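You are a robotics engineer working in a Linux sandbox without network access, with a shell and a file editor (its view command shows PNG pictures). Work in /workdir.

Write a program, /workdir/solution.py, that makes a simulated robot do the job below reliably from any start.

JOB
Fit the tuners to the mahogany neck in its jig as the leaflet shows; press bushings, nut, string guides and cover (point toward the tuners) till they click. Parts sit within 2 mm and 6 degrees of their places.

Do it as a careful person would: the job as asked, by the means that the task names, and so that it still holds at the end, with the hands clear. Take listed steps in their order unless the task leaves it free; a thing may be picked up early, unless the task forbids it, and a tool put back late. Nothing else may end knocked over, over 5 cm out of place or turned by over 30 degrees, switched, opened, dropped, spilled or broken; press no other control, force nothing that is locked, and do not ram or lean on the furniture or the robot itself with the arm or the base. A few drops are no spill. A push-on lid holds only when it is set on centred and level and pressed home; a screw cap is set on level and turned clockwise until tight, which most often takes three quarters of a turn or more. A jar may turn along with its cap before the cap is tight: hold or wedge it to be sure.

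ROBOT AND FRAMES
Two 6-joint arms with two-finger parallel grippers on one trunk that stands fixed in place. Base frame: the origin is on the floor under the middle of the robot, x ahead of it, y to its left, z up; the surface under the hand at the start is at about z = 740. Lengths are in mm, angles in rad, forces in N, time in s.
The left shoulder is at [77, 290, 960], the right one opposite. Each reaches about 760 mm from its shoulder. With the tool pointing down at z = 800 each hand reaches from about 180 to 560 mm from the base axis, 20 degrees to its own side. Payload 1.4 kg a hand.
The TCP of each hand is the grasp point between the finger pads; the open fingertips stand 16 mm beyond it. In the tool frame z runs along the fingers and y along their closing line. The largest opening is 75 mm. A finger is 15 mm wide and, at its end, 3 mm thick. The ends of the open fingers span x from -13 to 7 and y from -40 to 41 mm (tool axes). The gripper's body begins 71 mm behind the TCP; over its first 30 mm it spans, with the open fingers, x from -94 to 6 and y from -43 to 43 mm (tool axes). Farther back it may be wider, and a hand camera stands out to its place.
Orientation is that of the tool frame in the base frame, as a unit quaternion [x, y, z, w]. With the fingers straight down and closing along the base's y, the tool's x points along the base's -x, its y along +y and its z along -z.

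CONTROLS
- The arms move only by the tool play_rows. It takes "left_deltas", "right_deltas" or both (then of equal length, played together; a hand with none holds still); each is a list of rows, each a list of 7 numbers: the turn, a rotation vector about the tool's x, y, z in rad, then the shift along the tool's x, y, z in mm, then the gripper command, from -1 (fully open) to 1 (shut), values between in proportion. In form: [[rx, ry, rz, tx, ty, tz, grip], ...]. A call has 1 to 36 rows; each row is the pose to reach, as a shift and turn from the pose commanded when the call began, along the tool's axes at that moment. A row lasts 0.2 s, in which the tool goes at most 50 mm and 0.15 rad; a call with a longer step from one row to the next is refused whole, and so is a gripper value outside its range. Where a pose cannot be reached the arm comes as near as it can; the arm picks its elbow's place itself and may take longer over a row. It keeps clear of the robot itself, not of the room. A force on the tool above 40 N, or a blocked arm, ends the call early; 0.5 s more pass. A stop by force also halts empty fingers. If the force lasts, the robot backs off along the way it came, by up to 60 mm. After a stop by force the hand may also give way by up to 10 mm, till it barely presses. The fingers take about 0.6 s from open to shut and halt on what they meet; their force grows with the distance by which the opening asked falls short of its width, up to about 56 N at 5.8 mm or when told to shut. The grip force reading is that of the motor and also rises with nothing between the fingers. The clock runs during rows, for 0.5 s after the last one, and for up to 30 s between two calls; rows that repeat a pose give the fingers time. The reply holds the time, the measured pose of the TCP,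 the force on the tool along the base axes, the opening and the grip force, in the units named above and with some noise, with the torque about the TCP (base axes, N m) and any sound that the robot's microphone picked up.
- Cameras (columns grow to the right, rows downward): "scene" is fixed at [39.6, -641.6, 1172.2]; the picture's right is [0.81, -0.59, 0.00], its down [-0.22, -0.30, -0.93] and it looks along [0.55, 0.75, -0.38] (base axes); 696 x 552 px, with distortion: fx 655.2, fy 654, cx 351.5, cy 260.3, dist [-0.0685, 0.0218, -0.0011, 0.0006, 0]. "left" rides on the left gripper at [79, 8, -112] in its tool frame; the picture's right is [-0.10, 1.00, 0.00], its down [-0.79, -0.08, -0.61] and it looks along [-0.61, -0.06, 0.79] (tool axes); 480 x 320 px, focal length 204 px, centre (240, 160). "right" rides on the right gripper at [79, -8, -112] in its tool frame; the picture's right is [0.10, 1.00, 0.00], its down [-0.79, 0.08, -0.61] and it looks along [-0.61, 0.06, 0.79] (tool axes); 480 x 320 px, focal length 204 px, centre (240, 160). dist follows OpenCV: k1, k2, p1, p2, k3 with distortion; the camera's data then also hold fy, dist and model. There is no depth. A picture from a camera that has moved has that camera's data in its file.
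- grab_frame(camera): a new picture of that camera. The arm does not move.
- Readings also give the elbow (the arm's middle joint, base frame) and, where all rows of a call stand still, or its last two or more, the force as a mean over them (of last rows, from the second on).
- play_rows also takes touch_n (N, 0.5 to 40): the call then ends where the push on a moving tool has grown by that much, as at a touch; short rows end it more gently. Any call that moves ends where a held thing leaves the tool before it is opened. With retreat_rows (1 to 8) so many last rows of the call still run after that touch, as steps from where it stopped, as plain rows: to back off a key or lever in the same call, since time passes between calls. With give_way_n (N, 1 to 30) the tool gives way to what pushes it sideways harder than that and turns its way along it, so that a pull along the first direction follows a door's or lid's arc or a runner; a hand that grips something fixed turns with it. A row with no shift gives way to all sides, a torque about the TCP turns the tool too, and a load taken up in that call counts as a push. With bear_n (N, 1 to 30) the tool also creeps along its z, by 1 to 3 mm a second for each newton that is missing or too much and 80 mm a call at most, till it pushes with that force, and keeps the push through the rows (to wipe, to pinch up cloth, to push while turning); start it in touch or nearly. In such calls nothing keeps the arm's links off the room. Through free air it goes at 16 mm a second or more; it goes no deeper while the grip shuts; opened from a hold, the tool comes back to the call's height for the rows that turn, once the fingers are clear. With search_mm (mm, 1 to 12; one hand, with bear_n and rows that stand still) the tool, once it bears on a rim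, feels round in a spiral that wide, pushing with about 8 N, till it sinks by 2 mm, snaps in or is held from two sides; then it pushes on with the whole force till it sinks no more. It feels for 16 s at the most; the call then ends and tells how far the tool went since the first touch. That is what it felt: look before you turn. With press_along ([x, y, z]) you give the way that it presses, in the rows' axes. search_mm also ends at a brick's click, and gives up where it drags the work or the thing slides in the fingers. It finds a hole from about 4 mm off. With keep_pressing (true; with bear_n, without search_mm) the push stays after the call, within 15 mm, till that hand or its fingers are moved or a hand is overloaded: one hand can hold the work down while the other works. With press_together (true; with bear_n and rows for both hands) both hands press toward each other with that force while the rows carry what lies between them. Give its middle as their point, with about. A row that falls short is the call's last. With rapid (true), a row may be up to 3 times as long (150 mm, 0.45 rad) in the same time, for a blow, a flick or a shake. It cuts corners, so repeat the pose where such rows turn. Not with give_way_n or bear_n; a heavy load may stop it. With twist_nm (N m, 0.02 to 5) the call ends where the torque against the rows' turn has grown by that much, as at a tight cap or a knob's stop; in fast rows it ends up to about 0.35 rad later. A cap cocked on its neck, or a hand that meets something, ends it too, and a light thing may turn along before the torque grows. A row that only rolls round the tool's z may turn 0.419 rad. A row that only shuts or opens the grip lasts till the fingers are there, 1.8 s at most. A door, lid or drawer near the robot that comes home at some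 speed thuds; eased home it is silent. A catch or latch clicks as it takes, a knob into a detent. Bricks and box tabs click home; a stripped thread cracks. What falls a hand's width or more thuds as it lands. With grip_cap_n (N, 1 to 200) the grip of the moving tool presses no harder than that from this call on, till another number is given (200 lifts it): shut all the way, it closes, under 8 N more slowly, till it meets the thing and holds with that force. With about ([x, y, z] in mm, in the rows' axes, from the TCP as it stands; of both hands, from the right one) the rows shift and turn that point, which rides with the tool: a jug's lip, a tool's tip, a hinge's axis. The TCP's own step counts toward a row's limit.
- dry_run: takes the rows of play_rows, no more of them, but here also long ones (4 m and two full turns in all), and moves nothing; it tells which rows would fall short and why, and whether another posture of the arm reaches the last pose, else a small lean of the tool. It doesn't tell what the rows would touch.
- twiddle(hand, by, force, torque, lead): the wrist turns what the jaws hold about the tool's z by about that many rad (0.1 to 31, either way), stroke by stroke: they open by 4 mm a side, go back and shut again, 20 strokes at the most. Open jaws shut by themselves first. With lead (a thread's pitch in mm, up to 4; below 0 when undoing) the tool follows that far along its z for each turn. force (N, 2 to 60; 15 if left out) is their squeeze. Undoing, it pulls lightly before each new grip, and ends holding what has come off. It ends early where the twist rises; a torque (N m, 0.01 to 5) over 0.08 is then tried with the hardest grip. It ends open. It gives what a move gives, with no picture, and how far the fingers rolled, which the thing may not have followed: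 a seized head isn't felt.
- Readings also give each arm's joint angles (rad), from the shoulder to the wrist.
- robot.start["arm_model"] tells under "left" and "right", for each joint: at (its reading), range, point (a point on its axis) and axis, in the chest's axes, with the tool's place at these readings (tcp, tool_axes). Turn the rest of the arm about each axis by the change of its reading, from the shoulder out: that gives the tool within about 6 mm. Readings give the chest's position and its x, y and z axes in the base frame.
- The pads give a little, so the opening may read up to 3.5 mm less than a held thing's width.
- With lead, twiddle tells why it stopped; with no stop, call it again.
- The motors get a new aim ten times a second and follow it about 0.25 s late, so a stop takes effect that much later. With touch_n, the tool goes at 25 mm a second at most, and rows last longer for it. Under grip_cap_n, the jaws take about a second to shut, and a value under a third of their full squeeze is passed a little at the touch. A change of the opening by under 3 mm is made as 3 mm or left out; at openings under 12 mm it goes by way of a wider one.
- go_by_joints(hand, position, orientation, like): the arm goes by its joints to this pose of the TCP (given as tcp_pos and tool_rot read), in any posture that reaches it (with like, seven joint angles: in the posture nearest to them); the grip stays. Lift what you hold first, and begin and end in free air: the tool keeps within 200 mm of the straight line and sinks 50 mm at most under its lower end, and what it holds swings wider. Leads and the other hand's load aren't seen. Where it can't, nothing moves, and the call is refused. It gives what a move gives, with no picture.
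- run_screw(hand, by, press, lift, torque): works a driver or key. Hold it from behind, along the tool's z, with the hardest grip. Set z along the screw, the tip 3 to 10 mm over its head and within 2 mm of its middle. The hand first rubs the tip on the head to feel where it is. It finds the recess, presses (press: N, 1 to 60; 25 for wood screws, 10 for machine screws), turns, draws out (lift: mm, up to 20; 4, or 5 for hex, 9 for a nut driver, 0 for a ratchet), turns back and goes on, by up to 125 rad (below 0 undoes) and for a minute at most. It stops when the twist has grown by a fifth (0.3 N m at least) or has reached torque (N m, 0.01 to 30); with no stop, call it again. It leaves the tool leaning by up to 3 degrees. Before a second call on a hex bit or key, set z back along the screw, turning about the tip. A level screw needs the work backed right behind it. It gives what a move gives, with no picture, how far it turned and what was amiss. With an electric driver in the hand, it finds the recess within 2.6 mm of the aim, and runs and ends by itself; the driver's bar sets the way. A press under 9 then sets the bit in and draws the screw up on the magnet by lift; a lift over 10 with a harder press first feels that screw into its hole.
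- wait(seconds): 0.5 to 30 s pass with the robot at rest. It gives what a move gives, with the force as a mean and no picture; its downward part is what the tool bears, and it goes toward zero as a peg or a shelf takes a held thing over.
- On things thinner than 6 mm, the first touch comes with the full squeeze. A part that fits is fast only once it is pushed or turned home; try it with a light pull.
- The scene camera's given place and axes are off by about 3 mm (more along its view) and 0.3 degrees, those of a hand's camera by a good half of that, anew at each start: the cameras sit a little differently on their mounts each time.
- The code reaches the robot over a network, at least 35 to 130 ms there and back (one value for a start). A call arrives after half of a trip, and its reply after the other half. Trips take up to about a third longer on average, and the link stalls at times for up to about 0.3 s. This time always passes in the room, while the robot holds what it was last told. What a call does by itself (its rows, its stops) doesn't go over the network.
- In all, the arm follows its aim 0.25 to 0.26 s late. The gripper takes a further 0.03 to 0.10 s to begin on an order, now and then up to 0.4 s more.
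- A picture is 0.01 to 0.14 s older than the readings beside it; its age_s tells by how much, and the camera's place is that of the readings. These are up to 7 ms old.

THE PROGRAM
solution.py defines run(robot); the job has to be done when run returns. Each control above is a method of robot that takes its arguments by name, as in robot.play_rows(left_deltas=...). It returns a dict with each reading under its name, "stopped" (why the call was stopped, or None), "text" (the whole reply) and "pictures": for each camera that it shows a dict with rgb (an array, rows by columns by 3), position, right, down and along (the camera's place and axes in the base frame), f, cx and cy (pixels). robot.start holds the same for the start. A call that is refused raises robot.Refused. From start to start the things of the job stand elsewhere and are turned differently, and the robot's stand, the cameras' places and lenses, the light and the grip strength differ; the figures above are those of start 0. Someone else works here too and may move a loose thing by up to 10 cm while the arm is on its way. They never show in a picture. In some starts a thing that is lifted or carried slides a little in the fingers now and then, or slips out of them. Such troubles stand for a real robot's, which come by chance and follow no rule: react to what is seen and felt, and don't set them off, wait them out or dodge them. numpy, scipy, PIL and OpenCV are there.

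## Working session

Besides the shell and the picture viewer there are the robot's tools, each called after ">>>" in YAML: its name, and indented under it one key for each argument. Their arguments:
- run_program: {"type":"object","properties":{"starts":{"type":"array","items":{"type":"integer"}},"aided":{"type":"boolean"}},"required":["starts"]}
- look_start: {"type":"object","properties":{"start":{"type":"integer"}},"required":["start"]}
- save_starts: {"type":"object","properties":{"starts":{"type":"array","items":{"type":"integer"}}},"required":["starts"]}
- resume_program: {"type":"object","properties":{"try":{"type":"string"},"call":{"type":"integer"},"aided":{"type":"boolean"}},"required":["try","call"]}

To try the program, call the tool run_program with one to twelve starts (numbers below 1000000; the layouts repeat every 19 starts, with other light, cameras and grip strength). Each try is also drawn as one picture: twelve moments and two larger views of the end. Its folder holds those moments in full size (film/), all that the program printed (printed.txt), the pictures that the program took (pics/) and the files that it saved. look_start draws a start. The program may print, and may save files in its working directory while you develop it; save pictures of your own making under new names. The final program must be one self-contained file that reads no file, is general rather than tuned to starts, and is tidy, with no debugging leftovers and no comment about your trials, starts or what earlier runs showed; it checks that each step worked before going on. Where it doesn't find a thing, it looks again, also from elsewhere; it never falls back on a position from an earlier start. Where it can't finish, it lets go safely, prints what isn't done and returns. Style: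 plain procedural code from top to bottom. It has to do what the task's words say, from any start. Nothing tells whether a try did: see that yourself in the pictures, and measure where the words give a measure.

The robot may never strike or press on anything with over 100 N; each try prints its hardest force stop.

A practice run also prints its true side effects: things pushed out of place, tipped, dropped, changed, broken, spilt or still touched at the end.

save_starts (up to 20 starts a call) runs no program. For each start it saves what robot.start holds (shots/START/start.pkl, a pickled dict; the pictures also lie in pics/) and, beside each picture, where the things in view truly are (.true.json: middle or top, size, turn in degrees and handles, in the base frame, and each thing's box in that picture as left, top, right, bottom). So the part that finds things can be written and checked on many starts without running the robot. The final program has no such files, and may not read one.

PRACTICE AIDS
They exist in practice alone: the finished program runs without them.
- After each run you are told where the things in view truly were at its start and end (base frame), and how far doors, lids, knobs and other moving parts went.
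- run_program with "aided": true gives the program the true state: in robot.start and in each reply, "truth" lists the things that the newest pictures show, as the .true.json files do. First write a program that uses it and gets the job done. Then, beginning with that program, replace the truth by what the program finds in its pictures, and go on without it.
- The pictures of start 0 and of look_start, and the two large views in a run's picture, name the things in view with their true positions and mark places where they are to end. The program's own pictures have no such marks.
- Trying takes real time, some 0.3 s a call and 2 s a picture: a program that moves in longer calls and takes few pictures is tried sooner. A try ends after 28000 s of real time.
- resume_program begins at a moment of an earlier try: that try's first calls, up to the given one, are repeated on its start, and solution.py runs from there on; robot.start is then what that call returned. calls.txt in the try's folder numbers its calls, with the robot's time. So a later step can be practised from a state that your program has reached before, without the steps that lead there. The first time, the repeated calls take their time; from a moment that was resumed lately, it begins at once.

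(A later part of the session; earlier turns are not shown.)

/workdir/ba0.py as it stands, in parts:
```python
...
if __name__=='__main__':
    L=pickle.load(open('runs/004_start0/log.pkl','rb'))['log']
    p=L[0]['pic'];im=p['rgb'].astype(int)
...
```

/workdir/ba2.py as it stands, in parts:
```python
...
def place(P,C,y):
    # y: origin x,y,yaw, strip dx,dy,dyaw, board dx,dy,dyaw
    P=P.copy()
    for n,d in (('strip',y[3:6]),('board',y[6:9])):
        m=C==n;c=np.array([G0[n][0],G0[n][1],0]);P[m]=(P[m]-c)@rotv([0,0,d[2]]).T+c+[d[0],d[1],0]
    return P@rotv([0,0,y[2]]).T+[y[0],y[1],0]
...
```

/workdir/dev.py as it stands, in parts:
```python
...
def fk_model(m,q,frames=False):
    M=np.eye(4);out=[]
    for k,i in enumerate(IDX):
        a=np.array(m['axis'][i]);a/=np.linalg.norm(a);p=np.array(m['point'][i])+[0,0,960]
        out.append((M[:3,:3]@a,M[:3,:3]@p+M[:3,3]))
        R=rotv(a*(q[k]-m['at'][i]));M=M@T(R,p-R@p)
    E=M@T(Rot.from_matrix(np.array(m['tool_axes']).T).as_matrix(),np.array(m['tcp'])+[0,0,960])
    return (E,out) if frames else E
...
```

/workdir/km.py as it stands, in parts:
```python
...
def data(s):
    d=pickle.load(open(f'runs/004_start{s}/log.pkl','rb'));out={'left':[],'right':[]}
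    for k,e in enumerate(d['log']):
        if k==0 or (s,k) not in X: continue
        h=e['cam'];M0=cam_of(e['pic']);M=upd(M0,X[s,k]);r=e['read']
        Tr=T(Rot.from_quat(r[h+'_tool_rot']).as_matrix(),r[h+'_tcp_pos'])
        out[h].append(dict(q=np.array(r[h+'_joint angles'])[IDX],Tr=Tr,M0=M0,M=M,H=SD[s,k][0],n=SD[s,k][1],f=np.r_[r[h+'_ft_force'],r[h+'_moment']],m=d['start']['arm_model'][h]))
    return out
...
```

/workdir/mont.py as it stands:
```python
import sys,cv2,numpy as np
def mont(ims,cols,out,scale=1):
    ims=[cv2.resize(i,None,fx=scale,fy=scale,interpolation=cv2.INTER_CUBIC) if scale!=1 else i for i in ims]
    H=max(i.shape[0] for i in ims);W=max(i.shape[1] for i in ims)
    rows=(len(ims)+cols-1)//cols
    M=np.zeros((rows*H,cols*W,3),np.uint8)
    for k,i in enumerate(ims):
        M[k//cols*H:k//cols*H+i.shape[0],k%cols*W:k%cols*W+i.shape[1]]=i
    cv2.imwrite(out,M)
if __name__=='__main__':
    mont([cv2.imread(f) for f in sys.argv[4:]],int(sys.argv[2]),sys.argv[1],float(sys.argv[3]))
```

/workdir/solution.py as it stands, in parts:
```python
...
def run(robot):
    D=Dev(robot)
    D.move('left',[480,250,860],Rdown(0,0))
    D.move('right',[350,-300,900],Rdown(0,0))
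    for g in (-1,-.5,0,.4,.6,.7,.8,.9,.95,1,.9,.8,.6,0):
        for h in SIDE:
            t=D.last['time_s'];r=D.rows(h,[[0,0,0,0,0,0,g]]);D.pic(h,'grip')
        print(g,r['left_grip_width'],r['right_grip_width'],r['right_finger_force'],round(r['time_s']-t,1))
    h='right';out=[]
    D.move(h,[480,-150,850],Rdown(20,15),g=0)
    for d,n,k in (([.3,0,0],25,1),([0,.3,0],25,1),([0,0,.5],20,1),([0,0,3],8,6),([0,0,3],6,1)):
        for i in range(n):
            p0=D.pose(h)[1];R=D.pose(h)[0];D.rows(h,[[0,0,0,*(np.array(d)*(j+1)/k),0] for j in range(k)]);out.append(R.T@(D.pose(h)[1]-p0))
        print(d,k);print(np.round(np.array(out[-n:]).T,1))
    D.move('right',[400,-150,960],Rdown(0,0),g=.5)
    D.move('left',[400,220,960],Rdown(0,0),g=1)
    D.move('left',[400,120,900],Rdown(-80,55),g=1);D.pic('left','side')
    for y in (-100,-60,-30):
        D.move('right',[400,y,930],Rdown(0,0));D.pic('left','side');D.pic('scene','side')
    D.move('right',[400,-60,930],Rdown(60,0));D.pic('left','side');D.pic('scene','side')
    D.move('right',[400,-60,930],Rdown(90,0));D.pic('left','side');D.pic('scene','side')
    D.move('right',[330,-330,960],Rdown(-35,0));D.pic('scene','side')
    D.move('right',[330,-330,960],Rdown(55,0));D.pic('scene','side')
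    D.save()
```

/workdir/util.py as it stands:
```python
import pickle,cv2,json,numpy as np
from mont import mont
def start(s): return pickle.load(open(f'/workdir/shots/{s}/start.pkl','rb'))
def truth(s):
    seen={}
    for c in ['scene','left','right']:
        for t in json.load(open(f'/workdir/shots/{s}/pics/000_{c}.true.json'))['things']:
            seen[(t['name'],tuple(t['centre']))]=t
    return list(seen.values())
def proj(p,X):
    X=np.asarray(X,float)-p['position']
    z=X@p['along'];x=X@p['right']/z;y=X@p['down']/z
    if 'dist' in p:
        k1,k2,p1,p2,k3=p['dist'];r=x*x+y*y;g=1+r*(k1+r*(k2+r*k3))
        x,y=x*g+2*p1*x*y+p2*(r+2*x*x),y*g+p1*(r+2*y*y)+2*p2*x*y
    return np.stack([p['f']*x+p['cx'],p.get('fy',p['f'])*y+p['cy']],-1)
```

```bash
mkdir -p /workdir/src; cd /workdir; cat > src/a_base.py <<'E'
"""Fits tuners, neck, bushings, nut, cover and string guides as the leaflet shows.

Lengths are in mm and angles in rad. Poses are 4 x 4 matrices in the bench frame: the origin lies
on the floor under the middle of the blue nest, y runs along the jig toward the heel, z is up.
"""
from types import SimpleNamespace as Record

import cv2
import numpy as np
from scipy.spatial.transform import Rotation

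S = Record()  # all that the program knows about the robot and the bench
HANDS = ("left", "right")
SIDE = {"left": 1.0, "right": -1.0}
X, Y, Z = np.eye(3)
DEG = np.pi / 180


class Setback(Exception):
    """A step did not work out and has to be tried afresh."""


# ---------------------------------------------------------------- geometry

def turn(vector):
    return Rotation.from_rotvec(vector).as_matrix()


def turn_of(matrix):
    return Rotation.from_matrix(matrix[..., :3, :3]).as_rotvec()


def pose(rotation=np.eye(3), position=(0, 0, 0)):
    rotation, position = np.asarray(rotation, float), np.asarray(position, float)
    result = np.zeros(np.broadcast_shapes(rotation.shape[:-2], position.shape[:-1]) + (4, 4))
    result[..., :3, :3], result[..., :3, 3], result[..., 3, 3] = rotation, position, 1
    return result


def inverse(frame):
    return np.linalg.inv(frame)


def apply(frame, points):
    return points @ np.swapaxes(frame[..., :3, :3], -1, -2) + frame[..., None, :3, 3]


def shifted(frame, shift):
    return pose(frame[..., :3, :3], frame[..., :3, 3] + shift)


def twisted(frame, twist, centre=None):
    """The frame turned by twist[:3] about the centre and shifted by twist[3:]."""
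    centre = frame[:3, 3] if centre is None else centre
    rotation = turn(twist[:3])
    return pose(rotation @ frame[:3, :3], rotation @ (frame[:3, 3] - centre) + centre + twist[3:])


def twist_between(start, end):
    return np.r_[turn_of(end[:3, :3] @ start[:3, :3].T), end[:3, 3] - start[:3, 3]]


def length(vectors):
    return np.sqrt(np.sum(np.square(vectors), axis=-1))


def unit(vectors):
    return vectors / (length(vectors)[..., None] + 1e-12)


def pointing_down(yaw=0.0, pitch=0.0, roll=0.0):
    """Tool orientation; a positive pitch swings the fingers away from the hand's camera."""
    return turn(Z * yaw) @ turn(-Y * pitch) @ turn(X * roll) @ np.diag([-1.0, 1, -1])


# ---------------------------------------------------------------- arm model

JOINTS = [0, 1, 3, 4, 5, 6]
LOWER = np.array([-2.583, -1.536, 0.035, -1.536, 0.035, -2.059])
UPPER = np.array([3.019, 2.059, 3.054, 1.536, 3.107, 2.059])
WRIST = np.array([-43.0, 0, -167])
UPPER_ARM, FOREARM, WRIST_LINK, ELBOW_BEND = 264.0, 252.2, 73.5, 0.2402


def joint_angles(hand, tool):
    """Inverse kinematics for tool poses in the base frame; NaN where out of reach."""
    side, rotation = SIDE[hand], tool[..., :3, :3]
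    wrist = tool[..., :3, 3] + rotation @ WRIST - [60, 300 * side, 960]
    azimuth = np.arctan2(wrist[..., 1], wrist[..., 0])
    out = np.stack([np.cos(azimuth), np.sin(azimuth), 0 * azimuth], -1)
    across = np.stack([-out[..., 1], out[..., 0], 0 * azimuth], -1)
    fingers = rotation[..., 2]
    dip = np.arctan2(np.sum(fingers * out, -1), fingers[..., 2]) % (2 * np.pi)
    swing = np.pi / 2 + side * np.arcsin(np.clip(np.sum(fingers * across, -1), -1, 1))
    axis = -np.cos(dip)[..., None] * out + np.sin(dip)[..., None] * Z
    roll = np.arctan2(np.sum(axis * rotation[..., 1], -1), -np.sum(axis * rotation[..., 0], -1))
    radius = np.hypot(wrist[..., 0], wrist[..., 1]) - 20 - WRIST_LINK * np.sin(dip)
    height = wrist[..., 2] - WRIST_LINK * np.cos(dip)
    cosine = (radius**2 + height**2 - UPPER_ARM**2 - FOREARM**2) / (2 * UPPER_ARM * FOREARM)
    bend = np.arccos(np.where(abs(cosine) < 1, cosine, np.nan))
    lift = np.arctan2(radius, height) - np.arctan2(FOREARM * np.sin(bend), UPPER_ARM + FOREARM * np.cos(bend))
    elbow = bend + ELBOW_BEND
    return np.stack([-side * azimuth, lift, elbow, dip - lift - elbow, swing, -side * roll], -1)


def joint_axes(hand, angles):
    """The axis of each joint, a point on each axis, and the tool's pose, in the base frame."""
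    model, frame = S.arm[hand].model, np.eye(4)
    axes, points = unit(np.array(model["axis"])[JOINTS]), np.array(model["point"])[JOINTS] + 960 * Z
    for k, rotation in enumerate(turn(axes * (angles - np.array(model["at"])[JOINTS])[:, None])):
        step = pose(rotation, points[k] - rotation @ points[k])
        axes[k], points[k] = frame[:3, :3] @ axes[k], frame[:3, :3] @ points[k] + frame[:3, 3]
        frame = frame @ step
    rest = pose(turn(turn_of(np.transpose(model["tool_axes"]))), model["tcp"] + 960 * Z)
    return axes, points, frame @ rest


# The readings differ from the truth by joint offsets, sag, backlash, the camera's mount, the arm's
# foot and a remainder that changes with posture. A Kalman filter holds these for both arms, along
# with the errors in the poses of the bodies whose edges serve as landmarks.
REMAINDER = np.array([0.002] * 3 + [0.45] * 3)
ARM_MEAN = np.r_[np.zeros(6), [0.0007, 0.001, 0.009, 0.017], [-0.0026] + [-0.0007] * 5, np.zeros(6),
                 [0, -0.012, 0, 0, 0, 0], np.zeros(6)]
ARM_SPREAD = np.r_[[0.012] * 3 + [0.04] * 3, [0.001, 0.001, 0.006, 0.01], [0.001] * 6,
                   [0.004] * 3 + [2.0] * 3, [0.008] * 3 + [6.0] * 3, REMAINDER]
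ARM_STATE = {"left": slice(0, 34), "right": slice(34, 68)}
BODY_STATE = {"strip": slice(68, 74), "board": slice(74, 80), "neck": slice(80, 86)}
STATE_SIZE = 86


def error_modes(hand, reading, angles, slack):
    """How each of the arm's errors turns and shifts the tool, as twists about the read TCP."""
    axes, points, _ = joint_axes(hand, angles)
    rotation, centre = reading[:3, :3], reading[:3, 3]
    joints = np.c_[axes, np.cross(axes, centre - points)].T
    wrist = centre + rotation @ WRIST
    places = np.array([(points[1] + points[2]) / 2, (points[2] + points[3]) / 2, (points[3] + wrist) / 2,
                       wrist + 20 * rotation[:, 2], centre + rotation @ [-35, 0, -90]])
    weights = -9.81e-3 * np.outer([1.2, 1.0, 0.45, 0.4, 0.7], Z)
    torques = [np.cross(places[k - 1:] - points[k], weights[k - 1:]).sum(0) @ axes[k] for k in range(1, 5)]
    foot = np.eye(6)
    foot[3:, :3] = np.cross(np.eye(3), centre - points[0]).T
    return np.c_[joints, joints[:, 1:5] * torques, joints * slack, np.kron(np.eye(2), rotation), foot, np.eye(6)]


def true_camera(hand, reading, angles, slack):
    """Where the hand's camera is in the bench frame when the arm reads like this."""
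    twist = error_modes(hand, reading, angles, slack) @ S.state[ARM_STATE[hand]]
    return shifted(twisted(reading @ S.arm[hand].mount, twist, reading[:3, 3]), -S.origin)


def tool_pose(hand):
    arm = S.arm[hand]
    return true_camera(hand, arm.reading, arm.angles, arm.slack) @ arm.tool_in_camera


def reading_for(hand, tool):
    """What the arm has to read for its tool to be truly at this pose."""
    arm, reading = S.arm[hand], shifted(tool, S.origin)
    for _ in range(3):
        angles = joint_angles(hand, reading)
        angles = np.where(np.isnan(angles), arm.angles, angles)
        slack = np.clip(arm.slack + (angles - arm.angles) / 0.003, -1, 1)
        reading = reading @ inverse(true_camera(hand, reading, angles, slack) @ arm.tool_in_camera) @ tool
    return reading


def loosen(hand, amount):
    """Forgets this share of the remainder in the arm's error."""
    part = slice(ARM_STATE[hand].stop - 6, ARM_STATE[hand].stop)
    keep = np.sqrt(max(1 - amount, 0))
    S.state[part] *= keep
    S.spread[part] *= keep
    S.spread[:, part] *= keep
    S.spread[part, part] += np.diag(amount * REMAINDER**2)


def take_readings(reply):
    for hand, arm in S.arm.items():
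        angles = np.array(reply[hand + "_joint angles"])[JOINTS]
        change = angles - arm.angles
        arm.slack = np.clip(arm.slack + np.where(abs(change) > 0.0015, change, 0) / 0.003, -1, 1)
        if abs(change).max() > 0.0015:
            loosen(hand, 1 - 0.93 * np.exp(-length(change) / 0.3))
        arm.angles = angles
        arm.reading = pose(Rotation.from_quat(reply[hand + "_tool_rot"]).as_matrix(), reply[hand + "_tcp_pos"])
        arm.width = reply[hand + "_grip_width"]
        arm.force = np.array(reply[hand + "_ft_force"])
    S.reply = reply


def begin(robot):
    S.robot, S.arm, S.origin = robot, {}, np.array([440.0, -70, 0])
    S.state = np.r_[ARM_MEAN, ARM_MEAN, np.zeros(18)]
    S.spread = np.diag(np.r_[ARM_SPREAD, ARM_SPREAD, np.ones(18)] ** 2)
    S.body = {}
    for hand in HANDS:
        side = SIDE[hand]
        along, right = np.array([-0.609, -0.061 * side, 0.791]), np.array([-0.0998 * side, 0.995, 0])
        mount = pose(turn(turn_of(np.c_[right, np.cross(along, right), along])), [79, 8 * side, -112])
        S.arm[hand] = Record(model=robot.start["arm_model"][hand], mount=mount, tool_in_camera=inverse(mount),
                             angles=np.array(robot.start[hand + "_joint angles"])[JOINTS], slack=np.zeros(6),
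                             lag=np.zeros(6), grip=-1.0, held=None, mat=None)
    take_readings(robot.start)
E
cat > t.py <<'E'
import pickle,numpy as np
exec(open('src/a_base.py').read())
np.set_printoptions(precision=4,suppress=True,linewidth=200)
for s in (0,1,2,9):
  D=pickle.load(open(f'runs/004_start{s}/log.pkl','rb'))
  for h in HANDS:
    A=[];Q=[]
    for e in D['log']:
        if e['cam']!=h: continue
        p=e['pic'];r=e['read'];Tr=pose(Rotation.from_quat(r[h+'_tool_rot']).as_matrix(),r[h+'_tcp_pos'])
        A.append(inverse(Tr)@pose(np.c_[p['right'],p['down'],p['along']],p['position']))
        Q.append(joint_angles(h,Tr)-np.array(r[h+'_joint angles'])[JOINTS])
    A=np.mean(A,0);print(s,h,A[:3,0],A[:3,2],A[:3,3],p['f'],p['cx'],p['cy'],np.mean(Q,0),np.std(Q,0))
print(p.keys())
from util import start
print([(start(s)['pictures']['left']['f'],start(s)['pictures']['right']['f'], 'dist' in start(s)['pictures']['left'],start(s)['pictures']['left']['rgb'].shape[1],start(s)['chest position']) for s in range(0,19,3)])
E
python t.py
```

```text
0 left [-0.0973  0.9953  0.0002] [-0.6087 -0.0597  0.7912] [  79.0464    8.3449 -112.2256] 204.0 240.0 160.0 [ 0.0001 -0.0027  0.0047 -0.0016  0.0002 -0.    ] [0.002  0.0022 0.0034 0.0022 0.0011 0.0022]
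0 right [ 0.0975  0.9952 -0.0003] [-0.6087  0.0599  0.7911] [  79.0902   -7.8989 -112.0573] 204.0 240.0 160.0 [ 0.0008 -0.0021  0.0039 -0.0013  0.0002  0.001 ] [0.0018 0.0019 0.0031 0.002  0.0011 0.0019]
1 left [-0.0964  0.9953  0.0004] [-0.6094 -0.0593  0.7906] [  79.0826    7.2474 -112.2035] 204.0 240.0 160.0 [ 0.0009 -0.0027  0.0039 -0.0009  0.0002  0.0007] [0.0022 0.0019 0.0022 0.0019 0.001  0.0025]
1 right [0.0983 0.9952 0.0004] [-0.6094  0.0599  0.7906] [  78.9097   -7.5979 -112.0046] 204.0 240.0 160.0 [ 0.0015 -0.0019  0.0031 -0.0008 -0.0002  0.0012] [0.0023 0.0021 0.0031 0.0022 0.001  0.0024]
2 left [-0.0975  0.9952 -0.0003] [-0.6092 -0.0594  0.7908] [  78.5909    8.1697 -112.1198] 204.0 240.0 160.0 [ 0.0006 -0.0032  0.0043 -0.0008  0.0001  0.0004] [0.0017 0.0019 0.0033 0.0025 0.001  0.0018]
2 right [ 0.0974  0.9953 -0.0003] [-0.6091  0.0598  0.7908] [  79.1597   -7.7074 -112.1276] 204.0 240.0 160.0 [ 0.0001 -0.0028  0.0037 -0.0004  0.0001  0.0004] [0.0031 0.0017 0.0019 0.0019 0.0014 0.003 ]
9 left [-0.0963  0.9953  0.0003] [-0.61   -0.0593  0.7902] [  79.0785    7.0534 -112.17  ] 204.0 240.0 160.0 [ 0.0002 -0.0024  0.0048 -0.002  -0.0001  0.0004] [0.002  0.0024 0.0041 0.0026 0.0012 0.0025]
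9 right [0.0987 0.9951 0.0011] [-0.6096  0.0595  0.7905] [  78.9467   -7.5547 -111.9176] 204.0 240.0 160.0 [-0.     -0.0029  0.0051 -0.0022  0.0001 -0.0002] [0.0017 0.0021 0.0035 0.0022 0.0014 0.0021]
dict_keys(['position', 'right', 'down', 'along', 'f', 'cx', 'cy', 'age_s', 'rgb'])
[(204.0, 204.0, False, 480, [0.2, 0.1, 959.9]), (204.0, 204.0, False, 480, [-0.1, 0.1, 960.0]), (204.0, 204.0, False, 480, [-0.1, -0.1, 959.9]), (204.0, 204.0, False, 480, [-0.1, -0.1, 960.2]), (204.0, 204.0, False, 480, [-0.0, -0.1, 960.0]), (204.0, 204.0, False, 480, [-0.0, -0.1, 960.0]), (204.0, 204.0, False, 480, [0.1, 0.0, 960.0])]
```

```bash
cd /workdir; cat > t.py <<'E'
import pickle,numpy as np,cv2
from mont import mont
L=pickle.load(open('runs/007_start0/log.pkl','rb'))['log']
print([(i,e['cam'][0],e['tag'],e['read'][e['cam']+'_grip_width'] if e['cam']!='scene' else 0) for i,e in enumerate(L)])
G=[e for e in L if e['tag']=='grip' and e['cam']=='left']
ims=[((e['pic']['rgb'][110:230,140:340,::-1]/255.)**.6*255).astype(np.uint8) for e in (G[0],G[len(G)//2],G[-2],G[-1])]
mont(ims,2,'v/a.png',4)
E
python t.py
```

```text
[(0, 'l', 'grip', 75.1), (1, 'r', 'grip', 75.1), (2, 'l', 'grip', 56.0), (3, 'r', 'grip', 56.0), (4, 'l', 'grip', 38.0), (5, 'r', 'grip', 38.0), (6, 'l', 'grip', 23.0), (7, 'r', 'grip', 23.0), (8, 'l', 'grip', 14.9), (9, 'r', 'grip', 14.9), (10, 'l', 'grip', 11.0), (11, 'r', 'grip', 11.0), (12, 'l', 'grip', 7.2), (13, 'r', 'grip', 7.2), (14, 'l', 'grip', 3.4), (15, 'r', 'grip', 3.4), (16, 'l', 'grip', 3.4), (17, 'r', 'grip', 3.4), (18, 'l', 'grip', 0.0), (19, 'r', 'grip', 0.0), (20, 'l', 'grip', 4.0), (21, 'r', 'grip', 4.0), (22, 'l', 'grip', 7.9), (23, 'r', 'grip', 7.9), (24, 'l', 'grip', 14.9), (25, 'r', 'grip', 14.9), (26, 'l', 'grip', 37.1), (27, 'r', 'grip', 37.1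), (28, 'l', 'side', 0.0), (29, 'l', 'side', 0.0), (30, 's', 'side', 0), (31, 'l', 'side', 0.0), (32, 's', 'side', 0), (33, 'l', 'side', 0.0), (34, 's', 'side', 0), (35, 'l', 'side', 0.0), (36, 's', 'side', 0), (37, 'l', 'side', 0.0), (38, 's', 'side', 0), (39, 's', 'side', 0), (40, 's', 'side', 0)]
```

View /workdir/v/a.png

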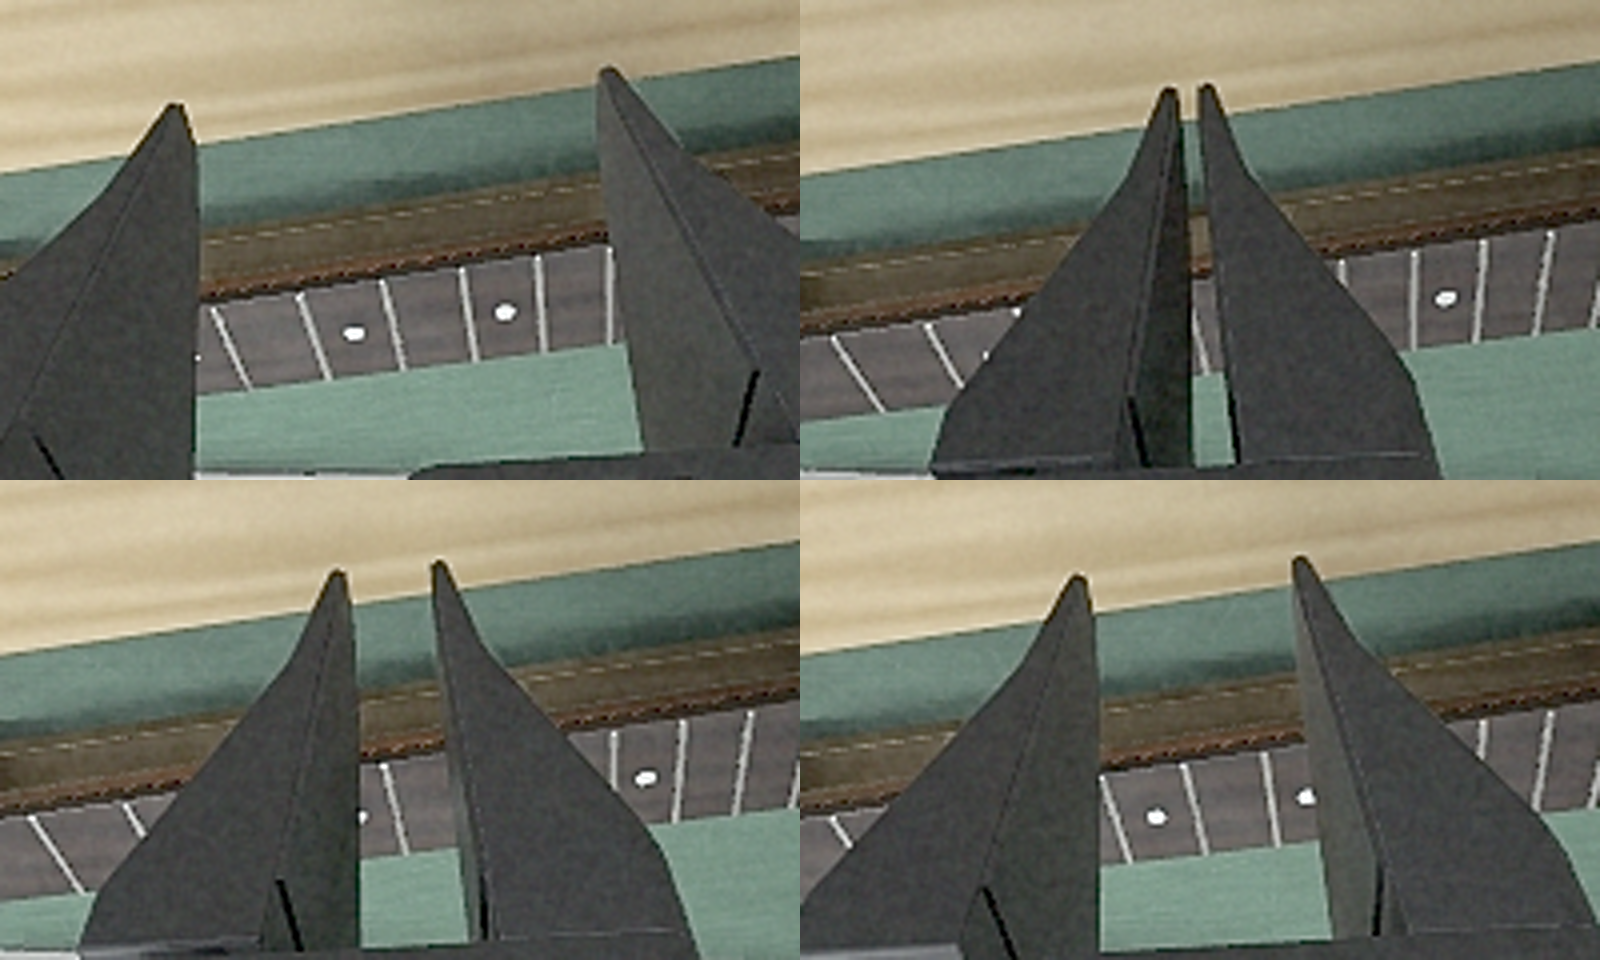

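```bash
cd /workdir; cat > lib.py <<'E'
# development: loads the source parts into this namespace
import glob,pickle,sys,time
for f in sorted(glob.glob('/workdir/src/*.py')): exec(compile(open(f).read(),f,'exec'))
from mont import mont
from util import start,truth
np.set_printoptions(precision=2,suppress=True,linewidth=180)
def bgr(v,gamma=1): return np.ascontiguousarray((np.clip(v[:,:,::-1]/255.,0,1)**gamma*255).astype(np.uint8))
E
cat > fing.py <<'E'
from lib import *
from scipy.optimize import least_squares
begin(Record(start=start(0)))
obs=[]
for e in pickle.load(open('runs/007_start0/log.pkl','rb'))['log']:
    if e['tag']=='grip' and e['read'][e['cam']+'_grip_width']>10: obs.append(((0,e['cam']),e['pic']['rgb'],e['read'][e['cam']+'_grip_width']))
for s in range(1,19):
    st=start(s)
    for h in HANDS: obs.append(((s,h),st['pictures'][h]['rgb'],st[h+'_grip_width']))
keys=sorted({o[0] for o in obs})
V0=np.array([[6,20,-36],[6,5.5,0],[5,2,16],[5,0,16],[-5,0,16],[-15,0,0],[-40,0,-19.]])
def samp(V):
    P=[];D=[]
    for k,n in enumerate([8,8,1,3,7,5]):
        t=(np.arange(n)+1)/(n+1);P.append(V[k]+t[:,None]*(V[k+1]-V[k]));D.append(np.tile(unit(V[k+1]-V[k]),(n,1)))
    return np.vstack(P),np.vstack(D)
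def pj(M,P): Q=apply(M,P);return Q[:,:2]/Q[:,2:]*204+[239.5,159.5]
def pts(V,w):
    P,D=samp(V);P=P+[0,w/2,0];return np.vstack([P,P*[1,-1,1]]),np.vstack([D,-D*[1,-1,1]])
def cam(k,x): return inverse(twisted(S.arm[k[1]].mount,x))
x=np.r_[V0.ravel(),np.zeros(6*len(keys))]
for reach in (6,4,2.5,2,1.5):
    ms=[]
    for k,rgb,w in obs:
        j=keys.index(k);M=cam(k,x[21+6*j:27+6*j]);P,D=pts(x[:21].reshape(-1,3),w)
        uv=pj(M,P);t=unit(pj(M,P+.1*D)-uv);n=np.c_[-t[:,1],t[:,0]]
        s=np.arange(-reach-1,reach+1.01,.5);Xs=(uv[:,None]+n[:,None]*s[None,:,None]).astype('f4')
        I=cv2.remap(rgb.astype('f4').mean(2),Xs[...,0],Xs[...,1],cv2.INTER_CUBIC)
        g=I[:,3:-1]-I[:,1:-3]
        if k==keys[0] and reach==6 and w>70: print('sign',np.sign(g.sum()))
        g=g*np.sign(g.sum());i=g[:,1:-1].argmax(1)+1;r=np.arange(len(g))
        d=s[2:-2][i]+.25*(g[r,i-1]-g[r,i+1])/(g[r,i-1]-2*g[r,i]+g[r,i+1]-1e-9)
        ok=(g[r,i]>12)&(abs(d)<reach)&(I[r,i+2]<110);ms.append((j,M,ok,uv+n*d[:,None],n,w))
    def res(x):
        V=x[:21].reshape(-1,3);out=[((V-V0)/np.array([[3,3,3]]*3+[[3,.01,3]]*4)).ravel(),(x[21:].reshape(-1,6)/([.003]*3+[1.6]*3)).ravel()]
        for j,M,ok,q,n,w in ms:
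            e=((pj(cam(keys[j],x[21+6*j:27+6*j]),pts(V,w)[0])-q)*n).sum(1)[ok]/max(reach/5,.25);out.append(np.sign(e)*np.sqrt(np.log1p(e*e)))
        return np.concatenate(out)
    from scipy.sparse import lil_matrix
    J=lil_matrix((len(res(x)),len(x)),dtype=int);J[:,:21]=1
    for i in range(len(x)): J[i,i]=1
    r0=len(x)
    for j,M,ok,q,n,w in ms: J[r0:r0+ok.sum(),21+6*j:27+6*j]=1;r0+=ok.sum()
    r=least_squares(res,x,jac_sparsity=J,x_scale=np.r_[np.ones(21),([.003]*3+[1]*3)*len(keys)],max_nfev=25);x=r.x
    print(reach,np.median(abs(r.fun[len(x):]))*max(reach/5,.25),len(r.fun))
print(x[:21].reshape(-1,3));E=x[21:].reshape(-1,6)*([57.3]*3+[1]*3);print(E.mean(0),E.std(0));print(E[:2])
for h in HANDS: print(h,E[[k[1]==h for k in keys]].mean(0))
E
python fing.py
```

```text
sign 1.0
6 0.19799572511786487 2968
4 0.11550035480286867 3024
2.5 0.09515308740220631 3040
2 0.09203939003314132 3007
1.5 0.0858975593899484 2980
[[  5.95  18.35 -37.6 ]
 [  5.83   7.42 -11.29]
 [  5.59   2.69  16.1 ]
 [  5.82   0.    15.15]
 [ -4.89   0.    15.77]
 [-18.24   0.01   0.51]
 [-32.94   0.01 -23.04]]
[-0.    0.   -0.01 -0.04  0.28  0.13] [0.1  0.09 0.07 1.22 0.9  1.49]
[[ 0.04 -0.19 -0.21 -0.08  1.32 -0.49]
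 [-0.12 -0.05  0.11  0.02 -1.   -0.56]]
left [ 0.06 -0.   -0.06 -0.26  0.33  0.25]
right [-0.07  0.01  0.03  0.18  0.23  0.01]
```

```bash
cd /workdir; cat > src/b_views.py <<'E'


# ---------------------------------------------------------------- pictures

FOCAL, CENTRE, PICTURE = 204.0, np.array([239.5, 159.5]), (320, 480)

# One finger in the tool frame, with y counted from its inner face: the outline that the camera
# sees, and its cross sections as (z, least x, greatest x, thickness).
FINGER_OUTLINE = np.array([[5.95, 18.35, -37.6], [5.83, 7.42, -11.29], [5.59, 2.69, 16.1], [5.82, 0, 15.15],
                           [-4.89, 0, 15.77], [-18.24, 0, 0.51], [-32.94, 0, -23.04]])
FINGER_SECTIONS = np.array([[16, -5, 6, 2.8], [0, -17, 6, 5.5], [-11, -28, 6, 7.4], [-30, -50, 6, 15],
                            [-45, -80, 6, 21], [-60, -94, 6, 24], [-72, -94, 6, 24]])
GRIPPER_BODY = np.array([[135, 222], [200, 216], [280, 216], [345, 222], [385, 240], [385, 320], [95, 320], [95, 240]])


def project(camera, points):
    """Pixel positions and depths of points."""
    local = (points - camera[:3, 3]) @ camera[:3, :3]
    return local[..., :2] * (FOCAL / np.maximum(local[..., 2:], 1)) + CENTRE, local[..., 2]


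def rays(camera, pixels):
    local = np.concatenate([(pixels - CENTRE) / FOCAL, np.ones_like(pixels[..., :1])], -1)
    return unit(local @ camera[:3, :3].T)


def on_level(camera, pixels, height):
    """Where the rays through these pixels meet a level plane."""
    direction = rays(camera, np.asarray(pixels, float))
    return camera[:3, 3] + direction * ((height - camera[2, 3]) / np.minimum(direction[..., 2:], -1e-3))


def sample(image, pixels, how=cv2.INTER_LINEAR):
    flat = pixels.reshape(-1, 2).astype(np.float32)
    grid = np.zeros((len(flat) // 2048 + 1, min(len(flat) + 1, 2048), 2), np.float32)
    grid.reshape(-1, 2)[:len(flat)] = flat
    values = cv2.remap(image, grid, None, how, borderMode=cv2.BORDER_REPLICATE)
    return values.reshape((-1,) + image.shape[2:])[:len(flat)].reshape(pixels.shape[:-1] + image.shape[2:])


def edge_geometry(camera, points, tangents):
    """Pixels of edge points, the edge's normals there, and the pixels per mm across the edge."""
    pixels, depth = project(camera, points)
    offset = (pixels - CENTRE) / FOCAL
    local = tangents @ camera[:3, :3]
    along = unit(local[..., :2] - offset * local[..., 2:])
    normals = np.stack([-along[..., 1], along[..., 0]], -1)
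    gain = np.concatenate([normals, -np.sum(normals * offset, -1, keepdims=True)], -1) @ camera[:3, :3].T
    return pixels, normals, gain * (FOCAL / np.maximum(depth, 1))[..., None], depth


def best_peaks(strength, merit, steps):
    """For each row, the place of the peak in strength that has most merit, and that merit."""
    peak = np.zeros(strength.shape, bool)
    peak[:, 1:-1] = (strength[:, 1:-1] >= strength[:, :-2]) & (strength[:, 1:-1] > strength[:, 2:])
    merit = np.where(peak, merit, 0)
    rows, index = np.arange(len(merit)), np.clip(merit.argmax(1), 1, len(steps) - 2)
    before, top, after = (strength[rows, index + k] for k in (-1, 0, 1))
    between = np.clip((before - after) / np.minimum(before - 2 * top + after, -1e-6), -1, 1)
    return steps[index] + between * (steps[1] - steps[0]) / 2, merit[rows, index]


def gripper_mask(hand):
    arm, mask = S.arm[hand], np.zeros(PICTURE, np.uint8)
    corners = np.array([[[x, y, z] for x in (low, high) for y in (0, thick)] for z, low, high, thick in FINGER_SECTIONS])
    for side in (1, -1):
        pixels = project(inverse(arm.tool_in_camera), (corners + Y * arm.width / 2) * [1, side, 1])[0]
        for k in range(len(pixels) - 1):
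            hull = cv2.convexHull(np.round(pixels[k:k + 2].reshape(-1, 2) * 16).astype(np.int32))
            cv2.fillConvexPoly(mask, hull, 1, shift=4)
    cv2.fillPoly(mask, [GRIPPER_BODY], 1)
    mask = cv2.dilate(mask, cv2.getStructuringElement(cv2.MORPH_ELLIPSE, (5, 5)))
    mask[[0, -1]] = mask[:, [0, -1]] = 1
    return mask


def snap(hand):
    """A picture from a hand's camera, with colours as log ratios against the green mat."""
    arm, picture = S.arm[hand], S.robot.grab_frame(camera=hand)["pictures"][hand]
    given = pose(turn(turn_of(np.c_[picture["right"], picture["down"], picture["along"]])), picture["position"])
    arm.pictures += 1
    arm.mount = twisted(arm.mount, twist_between(arm.mount, inverse(arm.reading) @ given) / arm.pictures)
    arm.reading = given @ inverse(arm.mount)
    rgb = picture["rgb"].astype(np.float32)
    logs = np.log(rgb + 2)
    tone = np.dstack([logs[..., 0] - logs[..., 1], logs[..., 2] - logs[..., 1], logs[..., 1]])
    green = (tone[..., 0] < -0.17) & (tone[..., 1] < 0.0) & (rgb[..., 1] > 35)
    if green.sum() > 2500 or arm.mat is None:
        arm.mat = np.median(tone[green] if green.any() else tone.reshape(-1, 3), 0)
    camera = true_camera(hand, arm.reading, arm.angles, arm.slack)
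    return Record(hand=hand, rgb=rgb, tone=tone - arm.mat, mask=gripper_mask(hand), camera=camera, matches=0)


def fit_fingers(hand, shots):
    """Finds the tool's pose in the camera's frame from the fingers' outline at several openings."""
    arm, steps = S.arm[hand], np.arange(-8, 8.1, 0.5)
    points, tangents = np.concatenate([
        [np.linspace(start, end, count + 2)[1:-1], np.tile(unit(end - start), (count, 1))]
        for start, end, count in zip(FINGER_OUTLINE, FINGER_OUTLINE[1:], (8, 8, 1, 3, 7, 5))], 1)
    prior, twist = np.diag(1 / np.array([0.002] * 3 + [1.6] * 3) ** 2), np.zeros(6)
    for reach in (6, 4, 2.5, 1.5, 1.5):
        camera, normal, pull, count = twisted(arm.mount, twist), prior.copy(), -prior @ twist, 0
        for view, width in shots:
            for side in (1, -1):
                edge = (points + Y * width / 2) * [1, side, 1]
                pixels, normals, gain, _ = edge_geometry(camera, edge, tangents * [side, 1, side])
                profile = sample(view.rgb.mean(2), pixels[:, None] + normals[:, None] * steps[:, None], cv2.INTER_CUBIC)
                rise = np.roll(profile, -1, 1) - np.roll(profile, 1, 1)
                error, merit = best_peaks(rise, rise * (abs(steps) < reach), steps)
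                weight = (merit > 10) / (max(reach / 5, 0.25) ** 2 + error**2)
                slopes = -np.c_[np.cross(edge - camera[:3, 3], gain), gain]
                normal += slopes.T * weight @ slopes
                pull += slopes.T @ (weight * error)
                count += np.sum((merit > 10) & (abs(error) < 0.5))
        twist += np.linalg.solve(normal, pull)
    if count < 25 * len(shots):
        raise Setback(f"the {hand} fingers don't stand out in the picture")
    arm.tool_in_camera = inverse(twisted(arm.mount, twist))
E
cat > src/c_bench.py <<'E'


# ---------------------------------------------------------------- the bench and its landmarks

TABLE = 740.0
# Slabs as (body, centre x, centre y, half width, half length, top).
SLABS = {"jig": (None, 0, 239.2, 52, 316.3, 754), "nest": (None, 0, 0, 35.8, 62.1, 765),
         "cork": (None, 0, 518, 36, 26, 770), "strip": ("strip", 0, 0, 24, 260, 749),
         "board": ("board", 0, 0, 130, 75, 749)}
# Surfaces whose edges are landmarks: the colour channel that falls across the edge, and the least
# and greatest tone (red, blue, brightness) just inside it.
SURFACES = {"jig": ((1, 0, 0), (0.25, -9, -0.1), (9, -0.03, 9)), "nest": ((-1, 0, 1), (-9, 0.35, -9), (9, 9, 9)),
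            "cork": ((1, 0, 0), (0.45, -9, -0.4), (9, 9, 9)), "strip": ((1, 0, 0), (0.36, -9, -0.8), (9, 9, 0.45)),
            "board": ((1, 0, 0), (0.36, -9, -0.8), (9, 9, 0.45))}


def outline_marks(body, surface, corners, spacing, closed=True):
    """Landmarks along a level outline that has the surface on its left, seen from above."""
    corners, rows = np.array(corners, float), []
    for start, end in zip(corners, np.roll(corners, -1, 0) if closed else corners[1:]):
        count = max(round(length(end - start) / spacing), 1)
        for share in (np.arange(count) + 0.5) / count:
            rows.append(np.r_[start + share * (end - start), unit(end - start), np.ravel(SURFACES[surface]),
                              list(BODY_STATE).index(body) if body else -1])
    return np.array(rows)


def bench_marks():
    return np.vstack([
        outline_marks(body, name, [[x + i * wide, y + j * long, top] for i, j in ((-1, -1), (1, -1), (1, 1), (-1, 1))],
                      4 if name == "nest" else 6)
        for name, (body, x, y, wide, long, top) in SLABS.items()])


def expect_body(name, frame, spread):
    """Starts over with a body that is thought to lie about here."""
    part = BODY_STATE[name]
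    S.body[name], S.state[part], S.spread[part], S.spread[:, part] = frame, 0, 0, 0
    S.spread[part, part] = np.diag(np.square(spread))


def match_marks(view, camera, points, tangents, marks, reach):
    """Seeks each landmark across its edge; gives its error in pixels and whether it was found."""
    pixels, normals, _, _ = edge_geometry(camera, points, tangents)
    steps = np.arange(-np.ceil(reach.max()) - 3, np.ceil(reach.max()) + 3.1, 0.5)
    line = pixels[:, None] + normals[:, None] * steps[:, None]
    channel = np.sum(sample(view.rgb, line) * marks[:, None, 6:9], -1)
    tone = np.roll(sample(view.tone, line), 3, 1)
    fall = np.roll(channel, 2, 1) - np.roll(channel, -2, 1)
    good = np.all((tone > marks[:, None, 9:12]) & (tone < marks[:, None, 12:15]), -1) & (fall > 10)
    good &= (np.roll(channel, -4, 1) < 0.8 * np.roll(channel, 3, 1)) & (abs(steps) <= reach[:, None])
    good &= sample(view.mask, line, cv2.INTER_NEAREST) == 0
    error, merit = best_peaks(fall, good * fall * np.exp(-(steps / reach[:, None]) ** 2), steps)
    return error, merit > 0


def locate(view, widest=9.0):
    """Corrects the camera's pose and the filter by the landmarks in a picture.

    The landmarks that are surest come first; as they pin the pose down, the others come in reach.
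    """
    arm, names = S.arm[view.hand], list(BODY_STATE)
    modes = np.zeros((24, STATE_SIZE))
    modes[:6, ARM_STATE[view.hand]] = error_modes(view.hand, arm.reading, arm.angles, arm.slack)
    modes[6:, 68:] = np.eye(18)
    prior = inverse(modes @ S.spread @ modes.T + 1e-12 * np.eye(24))
    start = true_camera(view.hand, arm.reading, arm.angles, arm.slack)
    hub = (start @ inverse(arm.mount))[:3, 3]
    twists, normal, marks = np.zeros(24), prior, S.marks
    owner = marks[:, 15].astype(int)
    for stage in range(8):
        camera = twisted(start, twists[:6], hub)
        frames = np.array([twisted(S.body[name], twists[6 + 6 * k:12 + 6 * k]) for k, name in enumerate(names)] + [np.eye(4)])[owner]
        points = np.einsum("nij,nj->ni", frames[:, :3, :3], marks[:, :3]) + frames[:, :3, 3]
        tangents = np.einsum("nij,nj->ni", frames[:, :3, :3], marks[:, 3:6])
        pixels, _, gain, depth = edge_geometry(camera, points, tangents)
        slopes = np.zeros((len(marks), 24))
        slopes[:, :6] = -np.c_[np.cross(points - hub, gain), gain]
        for k in range(3):
            slopes[:, 6 + 6 * k:12 + 6 * k] = np.c_[np.cross(points - frames[:, :3, 3], gain), gain] * (owner == k)[:, None]
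        doubt = np.sqrt(np.sum(slopes @ inverse(normal) * slopes, 1))
        seen = (depth > 30) & (depth < 480) & np.all((pixels > 3) & (pixels < (476, 316)), 1) & (doubt < widest)
        seen &= (abs(np.sum(gain * np.cross(tangents, Z), 1)) > 0.25) & (sample(view.mask, pixels, cv2.INTER_NEAREST) == 0)
        if seen.sum() < 8:
            return view
        reach = np.maximum(3 * doubt[seen], max(5 - stage / 2, 2))
        error, found = match_marks(view, camera, points[seen], tangents[seen], marks[seen], reach)
        slopes, error, scale = slopes[seen][found], error[found], np.maximum(reach[found] / 6, 0.3)
        step = np.zeros(24)
        for _ in range(4):
            weight = (0.02 if stage < 4 else 0.15) / (scale**2 + (error - slopes @ step) ** 2)
            normal = prior + slopes.T * weight @ slopes
            step = np.linalg.solve(normal, slopes.T @ (weight * error) - prior @ twists)
        twists += step
        if stage >= 4 and reach.max() < 4 and abs(slopes @ step).max(initial=0) < 0.3:
            break
    view.matches = int(np.sum(abs(error - slopes @ step) < 0.7))
    view.share = view.matches / seen.sum()
    view.surprise = twists @ prior @ twists
    if view.matches < 25:
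        return view
    spreading = S.spread @ modes.T @ prior
    S.state += spreading @ twists
    S.spread -= spreading @ (inverse(prior) - inverse(normal)) @ spreading.T
    S.spread = (S.spread + S.spread.T) / 2
    for name in names:
        S.body[name], S.state[BODY_STATE[name]] = twisted(S.body[name], S.state[BODY_STATE[name]]), 0
    view.camera = true_camera(view.hand, arm.reading, arm.angles, arm.slack)
    return view


def look(hand):
    return locate(snap(hand))


def nest_in(view):
    """The middle of the blue nest in the bench frame as this view has it, or None."""
    blue = ((view.tone[..., 1] > 0.35) & (view.tone[..., 2] > -1.1) & (view.tone[..., 0] < 0.05)).astype(np.uint8)
    count, labels, stats, _ = cv2.connectedComponentsWithStats(cv2.morphologyEx(blue, cv2.MORPH_OPEN, np.ones((3, 3))))
    if count < 2 or stats[1:, 4].max() < 150:
        return None
    points = on_level(view.camera, np.argwhere(labels == 1 + stats[1:, 4].argmax())[:, ::-1], 762)
    return np.percentile(points, [2, 98], axis=0).mean(0) * [1, 1, 0]


def anchor(view):
    """Ties this arm's errors to the nest, which the view has to show whole."""
    arm, middle = S.arm[view.hand], nest_in(view)
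    if middle is None:
        raise Setback("the nest isn't in view")
    modes = np.zeros((6, STATE_SIZE))
    modes[:, ARM_STATE[view.hand]] = error_modes(view.hand, arm.reading, arm.angles, arm.slack)
    lever = middle + 762 * Z - (view.camera @ inverse(arm.mount))[:3, 3]
    sight = middle + 762 * Z - view.camera[:3, 3]
    slopes = (np.eye(3) - np.outer(sight / sight[2], Z))[:2] @ np.c_[np.cross(np.eye(3), lever).T, np.eye(3)] @ modes
    gain = S.spread @ slopes.T @ inverse(slopes @ S.spread @ slopes.T + 9 * np.eye(2))
    S.state -= gain @ middle[:2]
    S.spread -= gain @ slopes @ S.spread
    return locate(view)


def expect_bench():
    """What is known of the bench before the first look: its layout, but not quite its place."""
    S.marks = bench_marks()
    expect_body("strip", pose(position=(-129.5, 187.5, 0)), [1e-5, 1e-5, 0.02, 7, 7, 0.01])
    expect_body("board", pose(position=(0, -187, 0)), [1e-5, 1e-5, 0.05, 8, 8, 0.01])
    expect_body("neck", pose(position=(132, 0, 0)), [1e-5] * 6)
    for axis in (25, 26):
        both = np.array([axis, axis + 34])
        S.spread[np.ix_(both, both)] += 20.0**2
E
sed -i 's/lag=np.zeros(6), grip=-1.0, held=None, mat=None)/lag=np.zeros(6), grip=-1.0, held=None, mat=None, pictures=0)/' src/a_base.py
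cat >> lib.py <<'E'
def replay(path,each=None):
    D=pickle.load(open(path,'rb'));cur={}
    begin(Record(start=D['start'],grab_frame=lambda camera:{'pictures':{camera:cur['p']}}));expect_bench();V=[];done=set()
    for h in HANDS:
        cur['p']=D['start']['pictures'][h];v=snap(h)
        if not done: S.origin=S.origin+nest_in(v);v=snap(h)
        try: fit_fingers(h,[(v,S.arm[h].width)])
        except Setback as e: print(e)
        anchor(v);done.add(h);V.append(v);v.tag='start';v.k=-1
    for k,e in enumerate(D['log']):
        if e['cam']=='scene': continue
        take_readings(e['read']);cur['p']=e['pic'];v=look(e['cam']);v.tag=e['tag'];v.k=k;v.truth=e['truth'];V.append(v)
    return V
def draw(v,pts,col=(0,0,255),im=None,sc=1):
    if im is None: im=cv2.resize(bgr(v.rgb),None,fx=sc,fy=sc,interpolation=cv2.INTER_CUBIC)
    uv,z=project(v.camera,pts)
    for u,w in (uv[z>20]+.5)*sc-.5:
        if abs(u)+abs(w)<1e4: cv2.circle(im,(int(round(u)),int(round(w))),0 if sc<3 else 1,col,-1)
    return im
def markpts():
    F=np.array([S.body[n] for n in BODY_STATE]+[np.eye(4)])[S.marks[:,15].astype(int)]
    return np.einsum('nij,nj->ni',F[:,:3,:3],S.marks[:,:3])+F[:,:3,3]
E
cat > t.py <<'E'
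from lib import *
for p in ['004_start0','004_start1','004_start2','004_start9','005_start0','005_start10','005_start17']:
    t=time.time();V=replay(f'runs/{p}/log.pkl')
    print(p,S.origin,'%.2fs'%((time.time()-t)/len(V)),' '.join('%d/%d'%(10*getattr(v,'share',0),getattr(v,'surprise',0)) for v in V))
    print(S.body['strip'][:2,3],S.body['board'][:2,3])
E
OMP_NUM_THREADS=1 python t.py
```

```text
004_start0 [479.19  37.33   0.  ] 0.02s 6/4 7/35 6/5 7/2 5/0 5/3 7/1 7/0 9/0 7/0 6/9 5/1 8/1 7/0 8/4 7/3 5/1 6/0 8/0 10/0 6/0 8/2 8/0 7/2 5/0 6/0 5/1 5/2 4/1 4/1 6/4 7/0 7/3 8/0 7/1 6/2 6/2 9/1 6/2 8/2 6/6 6/3 6/3 7/4 7/2 7/2 7/0 7/1 6/1 6/0 5/0 6/3 6/0 6/0 6/1 5/1 5/2 4/0 5/1 7/2 7/2 5/1 6/0 9/0 6/0 6/0 6/1 6/0 6/2 8/0 8/0 8/1 6/0 6/0
[-130.58  200.37] [  -9.06 -177.86]
004_start1 [383.68  23.82   0.  ] 0.02s 8/2 8/12 9/0 8/3 7/0 8/0 8/1 8/0 9/5 8/0 8/2 8/0 9/3 7/3 7/1 7/2 7/1 7/1 6/2 7/0 8/2 7/2 9/1 9/0 8/1 9/0 8/3 7/3 10/1 7/1 7/0 6/0 6/1 9/0 8/2 9/2 9/1 8/1 9/1 8/0 7/0 7/0 6/3 7/0 7/0 8/1 8/1 8/2 8/1 8/0 8/1 9/1 8/0 9/2 8/2 8/1 8/0 8/0 7/7 7/0 7/0 6/0 8/0 8/1 8/2 9/0 9/3 9/0 8/2 9/1 7/1 8/1 8/0 8/2
[-129.89  187.45] [   1.88 -182.21]
004_start2 [ 343.77 -148.93    0.  ] 0.02s 8/2 9/2 8/3 8/5 9/0 8/2 7/0 4/0 6/3 7/1 7/3 9/1 9/1 8/0 9/0 9/1 5/1 9/0 8/2 8/2 9/1 9/2 8/1 8/2 6/3 8/1 8/0 9/3 9/1 9/0 9/3 8/2 8/0 8/0 8/0 8/0 7/1 7/1 3/1 6/1 7/0 8/2 8/0 8/1 8/1 8/1 8/0 9/0 9/1 9/1 9/0 9/2 6/1 6/1 8/1 9/0 9/5 9/0 9/0 8/1 9/0 9/1 9/0 9/5 9/0 9/0 9/0 8/7 7/3 8/1 8/0 9/0 8/0 6/0
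[-130.21  187.38] [   3.17 -187.49]Traceback (most recent call last):
  File "/workdir/t.py", line 3, in <module>
    t=time.time();V=replay(f'runs/{p}/log.pkl')
                    ~~~~~~^^^^^^^^^^^^^^^^^^^^^
  File "/workdir/lib.py", line 13, in replay
    if not done: S.origin=S.origin+nest_in(v);v=snap(h)
                          ~~~~~~~~^~~~~~~~~~~
TypeError: unsupported operand type(s) for +: 'float' and 'NoneType'
```

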